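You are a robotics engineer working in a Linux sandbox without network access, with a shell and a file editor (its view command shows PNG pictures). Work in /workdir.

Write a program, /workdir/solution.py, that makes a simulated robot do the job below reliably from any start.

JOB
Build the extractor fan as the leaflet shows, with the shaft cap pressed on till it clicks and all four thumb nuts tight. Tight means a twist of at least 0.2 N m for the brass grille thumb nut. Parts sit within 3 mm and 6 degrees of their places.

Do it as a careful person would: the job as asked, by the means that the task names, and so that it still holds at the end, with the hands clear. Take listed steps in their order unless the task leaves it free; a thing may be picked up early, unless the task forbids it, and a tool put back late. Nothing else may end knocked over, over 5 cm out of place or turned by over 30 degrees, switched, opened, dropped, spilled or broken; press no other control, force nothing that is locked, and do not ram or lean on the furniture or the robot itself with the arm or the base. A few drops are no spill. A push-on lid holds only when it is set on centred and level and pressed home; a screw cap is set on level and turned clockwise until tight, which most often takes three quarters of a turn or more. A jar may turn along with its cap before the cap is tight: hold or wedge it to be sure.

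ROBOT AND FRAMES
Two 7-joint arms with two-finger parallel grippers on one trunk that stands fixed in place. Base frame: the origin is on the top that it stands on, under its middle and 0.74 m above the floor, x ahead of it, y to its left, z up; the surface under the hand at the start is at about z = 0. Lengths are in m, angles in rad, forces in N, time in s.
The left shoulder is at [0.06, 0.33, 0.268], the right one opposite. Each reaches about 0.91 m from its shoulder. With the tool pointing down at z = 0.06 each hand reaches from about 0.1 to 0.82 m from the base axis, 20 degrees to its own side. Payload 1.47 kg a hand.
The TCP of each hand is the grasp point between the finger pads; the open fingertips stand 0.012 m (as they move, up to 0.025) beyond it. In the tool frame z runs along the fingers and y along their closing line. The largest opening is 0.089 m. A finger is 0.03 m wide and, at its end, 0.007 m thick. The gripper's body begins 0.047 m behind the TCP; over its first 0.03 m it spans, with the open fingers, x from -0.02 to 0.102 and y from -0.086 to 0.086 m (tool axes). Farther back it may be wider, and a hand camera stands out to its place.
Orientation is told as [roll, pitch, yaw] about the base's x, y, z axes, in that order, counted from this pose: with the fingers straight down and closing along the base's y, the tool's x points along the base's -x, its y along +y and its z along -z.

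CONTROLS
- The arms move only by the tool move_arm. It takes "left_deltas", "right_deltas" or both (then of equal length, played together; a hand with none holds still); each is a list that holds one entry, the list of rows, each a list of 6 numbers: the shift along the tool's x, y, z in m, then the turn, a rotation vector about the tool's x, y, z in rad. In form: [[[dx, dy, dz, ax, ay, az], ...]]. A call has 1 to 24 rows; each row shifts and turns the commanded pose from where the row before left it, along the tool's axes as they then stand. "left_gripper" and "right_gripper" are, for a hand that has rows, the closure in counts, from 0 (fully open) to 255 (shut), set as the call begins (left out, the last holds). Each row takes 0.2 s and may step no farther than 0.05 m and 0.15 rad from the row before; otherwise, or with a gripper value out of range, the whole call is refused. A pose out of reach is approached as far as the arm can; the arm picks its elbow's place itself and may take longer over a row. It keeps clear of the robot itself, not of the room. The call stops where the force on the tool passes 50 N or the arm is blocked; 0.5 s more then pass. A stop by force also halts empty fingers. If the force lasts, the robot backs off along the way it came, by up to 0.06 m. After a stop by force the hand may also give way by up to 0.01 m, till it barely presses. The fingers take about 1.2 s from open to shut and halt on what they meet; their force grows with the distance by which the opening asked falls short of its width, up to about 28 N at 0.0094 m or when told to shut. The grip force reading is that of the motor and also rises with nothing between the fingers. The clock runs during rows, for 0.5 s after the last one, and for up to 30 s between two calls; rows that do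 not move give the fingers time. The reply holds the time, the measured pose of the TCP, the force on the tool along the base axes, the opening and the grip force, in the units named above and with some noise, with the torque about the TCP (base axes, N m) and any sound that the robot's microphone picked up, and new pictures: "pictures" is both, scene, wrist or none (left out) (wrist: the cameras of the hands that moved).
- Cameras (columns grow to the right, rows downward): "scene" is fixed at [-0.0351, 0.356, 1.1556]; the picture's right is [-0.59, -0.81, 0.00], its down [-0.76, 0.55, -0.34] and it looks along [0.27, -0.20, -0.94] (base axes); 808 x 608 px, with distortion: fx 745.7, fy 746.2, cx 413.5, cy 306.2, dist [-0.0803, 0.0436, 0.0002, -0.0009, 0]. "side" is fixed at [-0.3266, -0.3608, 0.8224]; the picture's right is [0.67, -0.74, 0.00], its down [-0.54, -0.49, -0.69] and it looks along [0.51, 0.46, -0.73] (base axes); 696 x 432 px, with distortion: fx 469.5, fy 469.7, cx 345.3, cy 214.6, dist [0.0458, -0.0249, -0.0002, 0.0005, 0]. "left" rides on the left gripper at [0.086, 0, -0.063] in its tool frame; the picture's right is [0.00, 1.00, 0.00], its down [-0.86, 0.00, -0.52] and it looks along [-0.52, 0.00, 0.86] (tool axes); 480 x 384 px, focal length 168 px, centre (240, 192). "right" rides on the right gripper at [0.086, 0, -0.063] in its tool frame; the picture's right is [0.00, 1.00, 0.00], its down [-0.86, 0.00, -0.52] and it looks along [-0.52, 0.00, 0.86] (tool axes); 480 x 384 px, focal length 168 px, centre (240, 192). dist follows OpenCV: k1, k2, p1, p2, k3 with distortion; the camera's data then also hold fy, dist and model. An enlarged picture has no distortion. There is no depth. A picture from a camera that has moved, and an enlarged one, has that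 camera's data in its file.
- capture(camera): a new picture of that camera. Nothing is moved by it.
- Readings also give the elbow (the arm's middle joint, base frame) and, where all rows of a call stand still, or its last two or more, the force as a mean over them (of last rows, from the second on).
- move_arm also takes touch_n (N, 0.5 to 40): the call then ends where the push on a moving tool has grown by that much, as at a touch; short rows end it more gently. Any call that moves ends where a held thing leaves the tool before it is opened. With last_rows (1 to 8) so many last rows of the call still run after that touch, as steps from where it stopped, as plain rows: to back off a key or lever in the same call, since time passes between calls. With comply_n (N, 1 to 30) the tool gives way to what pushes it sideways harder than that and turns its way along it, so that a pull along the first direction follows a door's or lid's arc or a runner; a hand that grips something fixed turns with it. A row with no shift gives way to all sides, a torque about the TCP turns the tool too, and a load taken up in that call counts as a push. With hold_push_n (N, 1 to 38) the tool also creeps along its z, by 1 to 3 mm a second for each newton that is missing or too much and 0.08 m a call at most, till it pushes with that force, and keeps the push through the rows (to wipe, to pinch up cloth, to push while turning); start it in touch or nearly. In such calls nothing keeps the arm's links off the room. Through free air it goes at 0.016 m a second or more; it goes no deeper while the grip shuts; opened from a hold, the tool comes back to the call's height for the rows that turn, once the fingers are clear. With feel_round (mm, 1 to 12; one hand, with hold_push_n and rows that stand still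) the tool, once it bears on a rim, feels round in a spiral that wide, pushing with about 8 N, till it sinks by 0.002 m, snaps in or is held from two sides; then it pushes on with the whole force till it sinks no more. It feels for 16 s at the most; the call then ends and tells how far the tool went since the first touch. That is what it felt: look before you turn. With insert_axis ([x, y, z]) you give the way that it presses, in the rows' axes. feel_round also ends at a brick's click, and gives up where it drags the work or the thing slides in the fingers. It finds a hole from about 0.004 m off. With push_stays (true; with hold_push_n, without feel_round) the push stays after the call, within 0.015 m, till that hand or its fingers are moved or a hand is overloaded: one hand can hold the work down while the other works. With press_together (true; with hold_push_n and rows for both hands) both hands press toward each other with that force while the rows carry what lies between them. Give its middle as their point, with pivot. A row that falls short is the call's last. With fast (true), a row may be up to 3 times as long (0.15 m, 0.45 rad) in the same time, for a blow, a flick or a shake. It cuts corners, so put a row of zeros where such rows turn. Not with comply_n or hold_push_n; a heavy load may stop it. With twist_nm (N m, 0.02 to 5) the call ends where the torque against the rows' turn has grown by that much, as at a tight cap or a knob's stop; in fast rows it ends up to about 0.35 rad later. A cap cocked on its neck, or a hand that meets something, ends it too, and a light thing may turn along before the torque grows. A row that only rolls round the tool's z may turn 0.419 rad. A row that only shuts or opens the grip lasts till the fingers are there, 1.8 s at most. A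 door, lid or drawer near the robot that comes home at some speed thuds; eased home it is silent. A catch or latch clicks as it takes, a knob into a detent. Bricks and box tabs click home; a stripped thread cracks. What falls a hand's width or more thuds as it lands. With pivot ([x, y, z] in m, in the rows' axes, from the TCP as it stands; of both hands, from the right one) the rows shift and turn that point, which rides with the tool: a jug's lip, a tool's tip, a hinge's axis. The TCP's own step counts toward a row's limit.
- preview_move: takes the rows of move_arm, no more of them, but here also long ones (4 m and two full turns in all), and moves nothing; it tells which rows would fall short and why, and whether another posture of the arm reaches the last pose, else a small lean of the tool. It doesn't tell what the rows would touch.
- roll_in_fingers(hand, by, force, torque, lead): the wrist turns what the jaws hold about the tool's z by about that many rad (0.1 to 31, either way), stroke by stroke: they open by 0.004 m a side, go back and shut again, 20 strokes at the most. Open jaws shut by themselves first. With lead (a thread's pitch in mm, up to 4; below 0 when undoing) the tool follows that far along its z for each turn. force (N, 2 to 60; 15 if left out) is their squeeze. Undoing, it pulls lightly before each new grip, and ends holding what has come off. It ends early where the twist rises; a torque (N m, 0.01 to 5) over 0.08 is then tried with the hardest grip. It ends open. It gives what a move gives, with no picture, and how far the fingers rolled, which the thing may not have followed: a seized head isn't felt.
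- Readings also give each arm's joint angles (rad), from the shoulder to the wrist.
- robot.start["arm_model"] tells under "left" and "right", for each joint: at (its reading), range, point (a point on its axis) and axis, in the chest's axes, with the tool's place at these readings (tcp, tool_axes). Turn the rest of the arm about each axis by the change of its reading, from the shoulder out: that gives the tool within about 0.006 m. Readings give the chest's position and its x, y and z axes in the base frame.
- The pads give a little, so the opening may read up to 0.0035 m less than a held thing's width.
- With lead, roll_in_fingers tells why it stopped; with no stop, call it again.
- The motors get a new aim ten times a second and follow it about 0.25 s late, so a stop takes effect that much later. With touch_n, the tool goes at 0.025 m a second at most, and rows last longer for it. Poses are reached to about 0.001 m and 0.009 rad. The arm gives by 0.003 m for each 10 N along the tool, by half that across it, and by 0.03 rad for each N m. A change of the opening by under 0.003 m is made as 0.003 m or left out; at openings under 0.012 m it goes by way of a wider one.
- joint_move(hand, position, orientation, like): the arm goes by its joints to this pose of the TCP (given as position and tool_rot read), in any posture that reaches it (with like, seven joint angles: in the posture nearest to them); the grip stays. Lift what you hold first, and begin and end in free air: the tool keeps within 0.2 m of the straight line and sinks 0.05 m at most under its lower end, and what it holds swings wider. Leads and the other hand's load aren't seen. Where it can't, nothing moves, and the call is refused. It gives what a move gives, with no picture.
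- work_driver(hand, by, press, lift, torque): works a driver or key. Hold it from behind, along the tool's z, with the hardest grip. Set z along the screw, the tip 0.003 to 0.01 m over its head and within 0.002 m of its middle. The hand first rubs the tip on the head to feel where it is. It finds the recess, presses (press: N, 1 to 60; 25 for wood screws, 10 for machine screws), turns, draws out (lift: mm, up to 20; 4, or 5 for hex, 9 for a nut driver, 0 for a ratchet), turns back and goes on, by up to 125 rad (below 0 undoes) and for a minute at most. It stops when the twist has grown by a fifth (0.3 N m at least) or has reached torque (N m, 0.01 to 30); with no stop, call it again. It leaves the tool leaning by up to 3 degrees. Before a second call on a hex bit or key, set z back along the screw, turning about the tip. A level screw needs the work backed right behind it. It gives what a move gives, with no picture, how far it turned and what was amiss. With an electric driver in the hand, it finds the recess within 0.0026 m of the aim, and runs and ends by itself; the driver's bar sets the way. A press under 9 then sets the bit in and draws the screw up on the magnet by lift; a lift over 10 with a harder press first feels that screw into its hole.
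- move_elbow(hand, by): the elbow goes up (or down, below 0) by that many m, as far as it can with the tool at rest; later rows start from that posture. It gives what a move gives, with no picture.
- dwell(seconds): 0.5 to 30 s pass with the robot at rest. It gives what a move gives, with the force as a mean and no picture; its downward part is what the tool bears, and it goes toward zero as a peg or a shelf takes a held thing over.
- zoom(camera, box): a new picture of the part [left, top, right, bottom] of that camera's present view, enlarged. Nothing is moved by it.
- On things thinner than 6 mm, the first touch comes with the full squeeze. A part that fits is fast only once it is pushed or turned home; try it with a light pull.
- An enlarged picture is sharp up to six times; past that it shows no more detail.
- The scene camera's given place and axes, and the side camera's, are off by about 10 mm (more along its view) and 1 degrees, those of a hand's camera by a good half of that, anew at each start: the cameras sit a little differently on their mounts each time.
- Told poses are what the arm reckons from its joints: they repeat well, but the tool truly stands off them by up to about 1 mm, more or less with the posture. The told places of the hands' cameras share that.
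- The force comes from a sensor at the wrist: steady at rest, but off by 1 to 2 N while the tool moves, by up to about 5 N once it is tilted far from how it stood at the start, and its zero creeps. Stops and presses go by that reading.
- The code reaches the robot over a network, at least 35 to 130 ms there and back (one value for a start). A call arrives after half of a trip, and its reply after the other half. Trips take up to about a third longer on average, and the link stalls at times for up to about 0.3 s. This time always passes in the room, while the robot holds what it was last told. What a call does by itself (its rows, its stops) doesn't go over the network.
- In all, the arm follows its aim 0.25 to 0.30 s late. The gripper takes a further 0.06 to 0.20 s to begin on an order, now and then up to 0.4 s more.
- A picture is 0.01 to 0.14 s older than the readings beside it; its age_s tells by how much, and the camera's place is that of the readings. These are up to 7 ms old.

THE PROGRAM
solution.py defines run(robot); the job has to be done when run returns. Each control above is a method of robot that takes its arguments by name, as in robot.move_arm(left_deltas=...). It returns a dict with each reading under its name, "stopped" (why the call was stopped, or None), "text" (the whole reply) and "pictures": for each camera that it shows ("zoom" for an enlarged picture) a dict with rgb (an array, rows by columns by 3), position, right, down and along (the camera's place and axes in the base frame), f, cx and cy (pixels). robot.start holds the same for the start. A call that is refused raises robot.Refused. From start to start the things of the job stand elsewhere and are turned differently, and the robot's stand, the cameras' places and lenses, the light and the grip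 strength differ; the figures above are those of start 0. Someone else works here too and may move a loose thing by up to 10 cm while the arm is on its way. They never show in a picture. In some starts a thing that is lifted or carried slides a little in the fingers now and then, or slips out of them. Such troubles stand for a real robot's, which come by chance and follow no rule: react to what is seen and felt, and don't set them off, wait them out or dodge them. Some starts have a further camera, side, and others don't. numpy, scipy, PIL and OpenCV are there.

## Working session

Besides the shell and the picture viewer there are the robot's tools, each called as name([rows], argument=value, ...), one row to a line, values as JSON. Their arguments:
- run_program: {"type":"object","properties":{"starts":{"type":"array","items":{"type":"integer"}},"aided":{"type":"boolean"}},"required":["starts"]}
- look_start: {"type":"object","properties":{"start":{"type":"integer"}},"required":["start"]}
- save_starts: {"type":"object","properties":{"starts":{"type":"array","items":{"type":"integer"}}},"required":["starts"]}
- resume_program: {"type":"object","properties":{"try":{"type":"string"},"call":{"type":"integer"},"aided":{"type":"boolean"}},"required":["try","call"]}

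Start 0 reads:
time: 0.0
left_position: [0.3933, 0.2438, 0.3311]
left_tool_rot: [0.0, 0.0, -0.002]
left_wrist_force: [0.0, 0.0, 0.0]
left_torque: [0.0, 0.0, 0.0]
left_width: 0.0889
left_gripper_force: 0.1
left_joint angles: [1.379, -0.74, -0.773, 2.15, -0.49, 1.571, -2.388]
left_elbow: [0.0639, 0.504, 0.5101]
right_position: [0.3703, -0.1265, 0.3199]
right_tool_rot: [0.001, 0.0, 0.0]
right_wrist_force: [0.0, 0.0, 0.0]
right_torque: [0.0, 0.0, 0.0]
right_width: 0.0889
right_gripper_force: 0.0
right_joint angles: [0.768, -0.372, -0.155, 2.142, -0.058, 1.368, -2.508]
right_elbow: [0.024, -0.3759, 0.5598]
chest position: [0.0, 0.0, 0.2682]
chest axes: [[1.0, -0.0002, 0.0], [0.0002, 1.0, 0.0], [0.0, 0.0, 1.0]]
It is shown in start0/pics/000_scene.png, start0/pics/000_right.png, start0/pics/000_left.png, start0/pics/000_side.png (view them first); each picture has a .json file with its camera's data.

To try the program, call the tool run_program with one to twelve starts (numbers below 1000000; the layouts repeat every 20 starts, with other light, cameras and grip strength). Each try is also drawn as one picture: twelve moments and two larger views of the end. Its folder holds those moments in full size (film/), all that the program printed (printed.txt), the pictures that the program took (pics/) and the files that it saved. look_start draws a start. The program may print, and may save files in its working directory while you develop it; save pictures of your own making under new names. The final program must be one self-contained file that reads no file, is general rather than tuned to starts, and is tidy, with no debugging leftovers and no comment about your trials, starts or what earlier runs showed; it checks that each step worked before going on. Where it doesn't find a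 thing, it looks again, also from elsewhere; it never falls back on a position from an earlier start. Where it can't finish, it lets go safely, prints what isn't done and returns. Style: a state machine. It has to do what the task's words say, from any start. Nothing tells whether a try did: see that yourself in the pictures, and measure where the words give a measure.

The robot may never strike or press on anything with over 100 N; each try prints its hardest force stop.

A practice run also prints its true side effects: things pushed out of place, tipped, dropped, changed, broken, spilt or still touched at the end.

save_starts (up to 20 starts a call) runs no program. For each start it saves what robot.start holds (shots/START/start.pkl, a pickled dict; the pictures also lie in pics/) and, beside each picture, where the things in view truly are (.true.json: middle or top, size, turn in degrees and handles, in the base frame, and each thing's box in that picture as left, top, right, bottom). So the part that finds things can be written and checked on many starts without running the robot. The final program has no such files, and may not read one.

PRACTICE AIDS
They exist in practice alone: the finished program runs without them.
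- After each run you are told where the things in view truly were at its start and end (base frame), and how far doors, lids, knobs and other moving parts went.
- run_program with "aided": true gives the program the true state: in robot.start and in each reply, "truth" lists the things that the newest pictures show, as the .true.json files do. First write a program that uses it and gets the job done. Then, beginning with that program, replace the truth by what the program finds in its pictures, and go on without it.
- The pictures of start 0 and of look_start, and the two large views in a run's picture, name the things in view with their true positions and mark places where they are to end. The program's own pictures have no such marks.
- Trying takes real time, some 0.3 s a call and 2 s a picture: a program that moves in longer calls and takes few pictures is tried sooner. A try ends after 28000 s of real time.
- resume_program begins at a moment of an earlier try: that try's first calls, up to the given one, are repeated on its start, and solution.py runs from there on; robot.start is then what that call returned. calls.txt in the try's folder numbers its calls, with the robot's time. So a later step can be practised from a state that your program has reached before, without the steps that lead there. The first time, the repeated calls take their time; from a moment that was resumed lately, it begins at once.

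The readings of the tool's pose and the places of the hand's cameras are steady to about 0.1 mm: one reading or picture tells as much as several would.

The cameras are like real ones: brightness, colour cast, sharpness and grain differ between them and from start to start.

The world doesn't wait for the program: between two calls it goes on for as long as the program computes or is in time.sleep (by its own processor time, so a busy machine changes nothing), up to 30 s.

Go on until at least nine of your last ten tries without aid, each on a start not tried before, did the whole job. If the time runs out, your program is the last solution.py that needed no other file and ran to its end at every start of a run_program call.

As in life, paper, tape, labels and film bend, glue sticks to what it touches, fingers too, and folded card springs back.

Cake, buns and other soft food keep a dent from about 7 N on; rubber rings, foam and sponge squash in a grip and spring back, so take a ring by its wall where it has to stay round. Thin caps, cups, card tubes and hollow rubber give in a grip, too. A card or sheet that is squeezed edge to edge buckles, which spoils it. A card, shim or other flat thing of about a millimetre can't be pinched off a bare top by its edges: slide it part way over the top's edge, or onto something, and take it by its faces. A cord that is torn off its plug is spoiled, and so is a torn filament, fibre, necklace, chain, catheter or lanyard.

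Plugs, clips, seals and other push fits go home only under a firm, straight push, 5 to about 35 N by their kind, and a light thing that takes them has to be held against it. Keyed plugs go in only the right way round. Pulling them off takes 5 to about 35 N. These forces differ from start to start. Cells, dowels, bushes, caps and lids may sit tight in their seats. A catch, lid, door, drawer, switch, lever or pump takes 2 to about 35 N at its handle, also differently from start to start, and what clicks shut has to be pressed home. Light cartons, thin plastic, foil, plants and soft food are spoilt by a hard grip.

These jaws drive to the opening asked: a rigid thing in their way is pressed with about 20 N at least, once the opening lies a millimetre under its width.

```bash
cd /workdir && ls -laR . | head -50 && cat start0/pics/*.json | head -150; nproc; free -g; python3 -V
```

```text
.:
total 16
drwxr-xr-x  4 agent agent 4096 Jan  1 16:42 .
drwxr-xr-x 22 root  root  4096 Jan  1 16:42 ..
drwxr-xr-x  2 agent agent 4096 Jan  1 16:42 pics
drwxr-xr-x  3 agent agent 4096 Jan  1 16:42 start0

./pics:
total 8
drwxr-xr-x 2 agent agent 4096 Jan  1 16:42 .
drwxr-xr-x 4 agent agent 4096 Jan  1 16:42 ..

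./start0:
total 12
drwxr-xr-x 3 agent agent 4096 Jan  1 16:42 .
drwxr-xr-x 4 agent agent 4096 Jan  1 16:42 ..
drwxr-xr-x 2 agent agent 4096 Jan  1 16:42 pics

./start0/pics:
total 1760
drwxr-xr-x 2 agent agent   4096 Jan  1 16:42 .
drwxr-xr-x 3 agent agent   4096 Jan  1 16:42 ..
-rw-r--r-- 1 agent agent    195 Jan  1  1970 000_left.json
-rw-r--r-- 1 agent agent 305192 Jan  1  1970 000_left.png
-rw-r--r-- 1 agent agent    196 Jan  1  1970 000_right.json
-rw-r--r-- 1 agent agent 267552 Jan  1  1970 000_right.png
-rw-r--r-- 1 agent agent    276 Jan  1  1970 000_scene.json
-rw-r--r-- 1 agent agent 758305 Jan  1  1970 000_scene.png
-rw-r--r-- 1 agent agent    278 Jan  1  1970 000_side.json
-rw-r--r-- 1 agent agent 437836 Jan  1  1970 000_side.png
{"position": [0.3075, 0.2438, 0.3942], "right": [0.0027, 1.0, 0.0011], "down": [0.8565, -0.003, 0.5162], "along": [0.5162, -0.0004, -0.8565], "f": 167.9, "cx": 240.0, "cy": 192.0, "age_s": 0.114}{"position": [0.2846, -0.1268, 0.3833], "right": [0.0013, 1.0, 0.0009], "down": [0.8562, -0.0015, 0.5167], "along": [0.5167, 0.0001, -0.8562], "f": 167.9, "cx": 240.0, "cy": 192.0, "age_s": 0.116}{"position": [-0.0351, 0.356, 1.1556], "right": [-0.5887, -0.8084, 0.0], "down": [-0.7608, 0.554, -0.3381], "along": [0.2733, -0.199, -0.9411], "f": 745.7, "cx": 413.5, "cy": 306.2, "fy": 746.2, "dist": [-0.0803, 0.0436, 0.0002, -0.0009, 0], "model": "radial", "age_s": 0.104}{"position": [-0.3266, -0.3608, 0.8224], "right": [0.6738, -0.7389, 0.0], "down": [-0.5376, -0.4903, -0.686], "along": [0.5069, 0.4623, -0.7276], "f": 469.5, "cx": 345.3, "cy": 214.6, "fy": 469.7, "dist": [0.0458, -0.0249, -0.0002, 0.0005, 0], "model": "radial", "age_s": 0.095}2
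               total        used        free      shared  buff/cache   available
Mem:               3           0           3           0           0           3
Swap:              0           0           0
Python 3.13.15
```

View /workdir/start0/pics/000_scene.png

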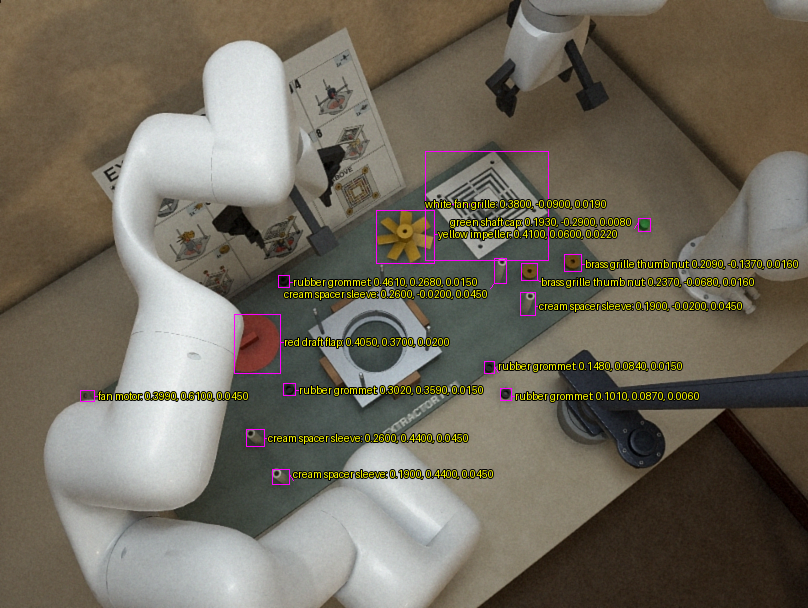

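View /workdir/start0/pics/000_right.png

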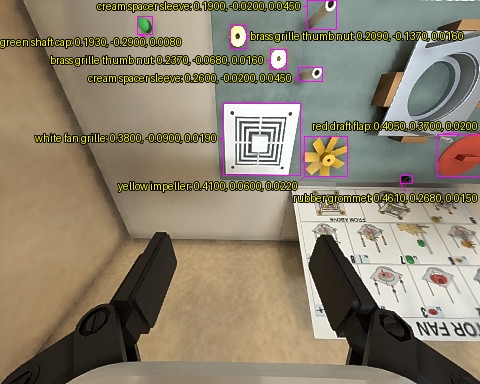

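View /workdir/start0/pics/000_left.png

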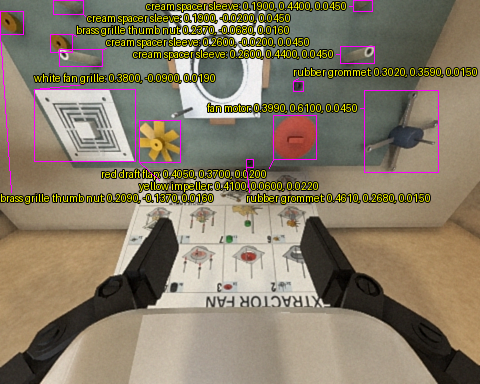

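View /workdir/start0/pics/000_side.png

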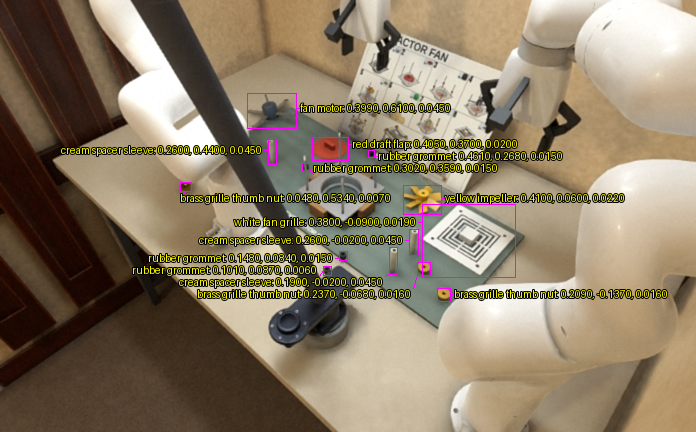

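save_starts(starts=[0,1,2,3,4,5,6,7,8,9,10,11,12,13,14,15,16,17,18,19])

```text
shots/0: start.pkl, pics/000_scene.true.json, pics/000_right.true.json, pics/000_left.true.json, pics/000_side.true.json
shots/1: start.pkl, pics/000_scene.true.json, pics/000_right.true.json, pics/000_left.true.json, pics/000_side.true.json
shots/2: start.pkl, pics/000_scene.true.json, pics/000_right.true.json, pics/000_left.true.json, pics/000_side.true.json
shots/3: start.pkl, pics/000_scene.true.json, pics/000_right.true.json, pics/000_left.true.json, pics/000_side.true.json
shots/4: start.pkl, pics/000_scene.true.json, pics/000_right.true.json, pics/000_left.true.json, pics/000_side.true.json
shots/5: start.pkl, pics/000_scene.true.json, pics/000_right.true.json, pics/000_left.true.json, pics/000_side.true.json
shots/6: start.pkl, pics/000_scene.true.json, pics/000_right.true.json, pics/000_left.true.json, pics/000_side.true.json
shots/7: start.pkl, pics/000_scene.true.json, pics/000_right.true.json, pics/000_left.true.json, pics/000_side.true.json
shots/8: start.pkl, pics/000_scene.true.json, pics/000_right.true.json, pics/000_left.true.json, pics/000_side.true.json
shots/9: start.pkl, pics/000_scene.true.json, pics/000_right.true.json, pics/000_left.true.json, pics/000_side.true.json
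shots/10: start.pkl, pics/000_scene.true.json, pics/000_right.true.json, pics/000_left.true.json, pics/000_side.true.json
shots/11: start.pkl, pics/000_scene.true.json, pics/000_right.true.json, pics/000_left.true.json, pics/000_side.true.json
shots/12: start.pkl, pics/000_scene.true.json, pics/000_right.true.json, pics/000_left.true.json, pics/000_side.true.json
shots/13: start.pkl, pics/000_scene.true.json, pics/000_right.true.json, pics/000_left.true.json, pics/000_side.true.json
shots/14: start.pkl, pics/000_scene.true.json, pics/000_right.true.json, pics/000_left.true.json, pics/000_side.true.json
shots/15: start.pkl, pics/000_scene.true.json, pics/000_right.true.json, pics/000_left.true.json, pics/000_side.true.json
shots/16: start.pkl, pics/000_scene.true.json, pics/000_right.true.json, pics/000_left.true.json, pics/000_side.true.json
shots/17: start.pkl, pics/000_scene.true.json, pics/000_right.true.json, pics/000_left.true.json, pics/000_side.true.json
shots/18: start.pkl, pics/000_scene.true.json, pics/000_right.true.json, pics/000_left.true.json, pics/000_side.true.json
shots/19: start.pkl, pics/000_scene.true.json, pics/000_right.true.json, pics/000_left.true.json, pics/000_side.true.json
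```

look_start(start=1)

```text
time: 0.0
left_position: [0.3088, 0.2409, 0.3794]
left_tool_rot: [0.0, 0.0, -0.002]
left_wrist_force: [0.0, 0.0, 0.0]
left_torque: [0.0, 0.0, 0.0]
left_width: 0.0888
left_gripper_force: 0.1
left_joint angles: [1.136, -0.824, -0.442, 2.185, -0.323, 1.723, -2.368]
left_elbow: [0.0028, 0.5049, 0.502]
right_position: [0.3164, -0.0487, 0.3749]
right_tool_rot: [0.0, 0.0, 0.0]
right_wrist_force: [0.0, 0.0, 0.0]
right_torque: [0.0, 0.0, 0.0]
right_width: 0.0888
right_gripper_force: 0.1
right_joint angles: [0.733, -0.318, 0.08, 1.943, 0.024, 1.517, -2.334]
right_elbow: [0.026, -0.355, 0.5629]
chest position: [0.0001, 0.0001, 0.2681]
chest axes: [[1.0, -0.0002, 0.0], [0.0002, 1.0, 0.0], [0.0, 0.0, 1.0]]
pictures: runs/002_start1/pics/000_scene.png, runs/002_start1/pics/000_right.png, runs/002_start1/pics/000_left.png, runs/002_start1/pics/000_side.png
```

```bash
cd /workdir && ls -R shots/0 runs; cat shots/0/pics/000_scene.true.json; echo; python3 -c "
import pickle
d=pickle.load(open('shots/0/start.pkl','rb'))
for k,v in d.items():
    if k=='pictures':
        for c,p in v.items(): print(c,{a:(b if a!='rgb' else b.shape) for a,b in p.items()})
    else: print(k,repr(v))
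"
```

```text
runs:
002_start1

runs/002_start1:
pics

runs/002_start1/pics:
000_left.json
000_left.png
000_right.json
000_right.png
000_scene.json
000_scene.png
000_side.json
000_side.png

shots/0:
pics
start.pkl

shots/0/pics:
000_left.json
000_left.png
000_left.true.json
000_right.json
000_right.png
000_right.true.json
000_scene.json
000_scene.png
000_scene.true.json
000_side.json
000_side.png
000_side.true.json
{"time_s": 0.0, "things": [{"name": "red draft flap", "centre": [0.405, 0.37, 0.02], "size": [0.098, 0.098, 0.021], "yaw": -90.0, "tilt": 0, "foot_top_z": [0.009, 0.03], "box": [234, 314, 280, 373]}, {"name": "fan motor", "centre": [0.399, 0.61, 0.045], "size": [0.133, 0.133, 0.075], "yaw": -29.0, "tilt": 13, "foot_top_z": [-0.012, 0.103], "box": [80, 390, 94, 401]}, {"name": "yellow impeller", "centre": [0.41, 0.06, 0.022], "size": [0.094, 0.096, 0.026], "yaw": -90.0, "tilt": 0, "foot_top_z": [0.009, 0.035], "box": [376, 210, 434, 263]}, {"name": "white fan grille", "centre": [0.38, -0.09, 0.019], "size": [0.15, 0.15, 0.02], "yaw": -90.0, "tilt": 0, "foot_top_z": [0.009, 0.029], "box": [425, 151, 548, 260]}, {"name": "rubber grommet", "centre": [0.302, 0.359, 0.015], "size": [0.016, 0.016, 0.012], "yaw": -55.0, "tilt": 0, "foot_top_z": [0.009, 0.021], "box": [283, 383, 295, 395]}, {"name": "cream spacer sleeve", "centre": [0.26, 0.44, 0.045], "size": [0.013, 0.013, 0.072], "yaw": -90.0, "tilt": 0, "foot_top_z": [0.009, 0.081], "box": [246, 429, 264, 446]}, {"name": "rubber grommet", "centre": [0.101, 0.087, 0.006], "size": [0.016, 0.016, 0.012], "yaw": -125.0, "tilt": 0, "foot_top_z": [0.0, 0.012], "box": [500, 388, 511, 400]}, {"name": "cream spacer sleeve", "centre": [0.19, 0.44, 0.045], "size": [0.013, 0.013, 0.072], "yaw": -90.0, "tilt": 0, "foot_top_z":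 [0.009, 0.081], "box": [272, 469, 289, 484]}, {"name": "rubber grommet", "centre": [0.461, 0.268, 0.015], "size": [0.016, 0.016, 0.012], "yaw": 124.0, "tilt": 0, "foot_top_z": [0.009, 0.021], "box": [278, 275, 289, 287]}, {"name": "cream spacer sleeve", "centre": [0.26, -0.02, 0.045], "size": [0.013, 0.013, 0.072], "yaw": -90.0, "tilt": 0, "foot_top_z": [0.009, 0.081], "box": [494, 258, 506, 283]}, {"name": "rubber grommet", "centre": [0.148, 0.084, 0.015], "size": [0.016, 0.016, 0.012], "yaw": 80.0, "tilt": 0, "foot_top_z": [0.009, 0.021], "box": [484, 361, 494, 373]}, {"name": "cream spacer sleeve", "centre": [0.19, -0.02, 0.045], "size": [0.013, 0.013, 0.072], "yaw": -90.0, "tilt": 0, "foot_top_z": [0.009, 0.081], "box": [520, 292, 535, 315]}, {"name": "green shaft cap", "centre": [0.193, -0.29, 0.008], "size": [0.018, 0.018, 0.015], "yaw": 93.0, "tilt": 0, "foot_top_z": [0.0, 0.015], "box": [638, 218, 650, 231]}, {"name": "brass grille thumb nut", "centre": [0.048, 0.534, 0.007], "size": [0.026, 0.026, 0.014], "yaw": -87.0, "tilt": 0, "foot_top_z": [0.0, 0.014]}, {"name": "brass grille thumb nut", "centre": [0.237, -0.068, 0.016], "size": [0.026, 0.026, 0.014], "yaw": -54.0, "tilt": 0, "foot_top_z": [0.009, 0.023], "box": [521, 263, 537, 280]}, {"name": "brass grille thumb nut", "centre": [0.209, -0.137, 0.016], "size": [0.026, 0.026, 0.014], "yaw": 109.0, "tilt": 0, "foot_top_z": [0.009, 0.023], "box": [564, 254, 581, 271]}]}
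stopped None
text 'time: 0.0\nleft_position: [0.3933, 0.2438, 0.3311]\nleft_tool_rot: [0.0, 0.0, -0.002]\nleft_wrist_force: [0.0, 0.0, 0.0]\nleft_torque: [0.0, 0.0, 0.0]\nleft_width: 0.0889\nleft_gripper_force: 0.1\nleft_joint angles: [1.379, -0.74, -0.773, 2.15, -0.49, 1.571, -2.388]\nleft_elbow: [0.0639, 0.504, 0.5101]\nright_position: [0.3703, -0.1265, 0.3199]\nright_tool_rot: [0.001, 0.0, 0.0]\nright_wrist_force: [0.0, 0.0, 0.0]\nright_torque: [0.0, 0.0, 0.0]\nright_width: 0.0889\nright_gripper_force: 0.0\nright_joint angles: [0.768, -0.372, -0.155, 2.142, -0.058, 1.368, -2.508]\nright_elbow: [0.024, -0.3759, 0.5598]\nchest position: [0.0, 0.0, 0.2682]\nchest axes: [[1.0, -0.0002, 0.0], [0.0002, 1.0, 0.0], [0.0, 0.0, 1.0]]'
time 0.0
left_position [0.3933, 0.2438, 0.3311]
left_tool_rot [0.0, 0.0, -0.002]
left_wrist_force [0.0, 0.0, 0.0]
left_torque [0.0, 0.0, 0.0]
left_width 0.0889
left_gripper_force 0.1
left_joint angles [1.379, -0.74, -0.773, 2.15, -0.49, 1.571, -2.388]
left_elbow [0.0639, 0.504, 0.5101]
right_position [0.3703, -0.1265, 0.3199]
right_tool_rot [0.001, 0.0, 0.0]
right_wrist_force [0.0, 0.0, 0.0]
right_torque [0.0, 0.0, 0.0]
right_width 0.0889
right_gripper_force 0.0
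right_joint angles [0.768, -0.372, -0.155, 2.142, -0.058, 1.368, -2.508]
right_elbow [0.024, -0.3759, 0.5598]
chest position [0.0, 0.0, 0.2682]
chest axes [[1.0, -0.0002, 0.0], [0.0002, 1.0, 0.0], [0.0, 0.0, 1.0]]
scene {'position': array([-0.0351,  0.356 ,  1.1556]), 'right': array([-0.5887, -0.8084,  0.    ]), 'down': array([-0.7608,  0.554 , -0.3381]), 'along': array([ 0.2733, -0.199 , -0.9411]), 'f': 745.7, 'cx': 413.5, 'cy': 306.2, 'fy': 746.2, 'dist': array([-0.0803,  0.0436,  0.0002, -0.0009,  0.    ]), 'model': 'radial', 'age_s': 0.104, 'rgb': (608, 808, 3)}
right {'position': array([ 0.2846, -0.1268,  0.3833]), 'right': array([1.3e-03, 1.0e+00, 9.0e-04]), 'down': array([ 0.8562, -0.0015,  0.5167]), 'along': array([ 5.167e-01,  1.000e-04, -8.562e-01]), 'f': 167.9, 'cx': 240.0, 'cy': 192.0, 'age_s': 0.116, 'rgb': (384, 480, 3)}
left {'position': array([0.3075, 0.2438, 0.3942]), 'right': array([0.0027, 1.    , 0.0011]), 'down': array([ 0.8565, -0.003 ,  0.5162]), 'along': array([ 5.162e-01, -4.000e-04, -8.565e-01]), 'f': 167.9, 'cx': 240.0, 'cy': 192.0, 'age_s': 0.114, 'rgb': (384, 480, 3)}
side {'position': array([-0.3266, -0.3608,  0.8224]), 'right': array([ 0.6738, -0.7389,  0.    ]), 'down': array([-0.5376, -0.4903, -0.686 ]), 'along': array([ 0.5069,  0.4623, -0.7276]), 'f': 469.5, 'cx': 345.3, 'cy': 214.6, 'fy': 469.7, 'dist': array([ 0.0458, -0.0249, -0.0002,  0.0005,  0.    ]), 'model': 'radial', 'age_s': 0.095, 'rgb': (432, 696, 3)}
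arm_model {'left': {'at': [1.37811, -0.74054, -0.77248, 2.15094, -0.49026, 1.5708, -2.38796], 'range': [[-3.05433, 3.05433], [-2.02458, 2.05949], [-3.05433, 3.05433], [-0.05236, 3.15905], [-3.05433, 3.05433], [-1.65806, 3.10669], [-3.05433, 3.05433]], 'point': [[0.06, 0.33, 0.0], [0.06, 0.33, 0.0], [0.0221, 0.524, 0.2163], [0.0634, 0.5038, 0.2417], [0.3379, 0.2957, 0.3098], [0.3379, 0.2957, 0.3098], [0.3933, 0.2437, 0.2128]], 'axis': [[0.0, 0.0, -1.0], [0.9815, 0.1916, 0.0], [0.1292, -0.6622, -0.7381], [0.6042, 0.6428, -0.4709], [-0.7285, 0.6851, 0.0006], [0.6851, 0.7285, 0.0], [0.0004, -0.0004, 1.0]], 'slides': [False, False, False, False, False, False, False], 'tcp': [0.3932, 0.2438, 0.063], 'tool_axes': [[-1.0, 0.0011, 0.0004], [0.0011, 1.0, 0.0004], [-0.0004, 0.0004, -1.0]]}, 'right': {'at': [0.76742, -0.37176, -0.15481, 2.14169, -0.05725, 1.36781, -2.50717], 'range': [[-3.05433, 3.05433], [-2.02458, 2.05949], [-3.05433, 3.05433], [-0.05236, 3.15905], [-3.05433, 3.05433], [-1.65806, 3.10669], [-3.05433, 3.05433]], 'point': [[0.06, -0.33, 0.0], [0.06, -0.33, 0.0], [-0.0166, -0.4039, 0.273], [0.0238, -0.3762, 0.2919], [0.3091, -0.1716, 0.2987], [0.3091, -0.1716, 0.2987], [0.3704, -0.1266, 0.2017]], 'axis': [[0.0, 0.0, 1.0], [-0.6942, 0.7198, 0.0], [-0.2615, -0.2522, 0.9317], [-0.5826, 0.8108, 0.056], [0.7888, 0.5807, -0.2014], [-0.5929, 0.8053, -0.0001], [0.0002, 0.0001, -1.0]], 'slides': [False, False, False, False, False, False, False], 'tcp': [0.3704, -0.1265, 0.0519], 'tool_axes': [[-1.0, -0.0002, -0.0002], [-0.0002, 1.0, 0.0001], [0.0002, 0.0001, -1.0]]}}
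```

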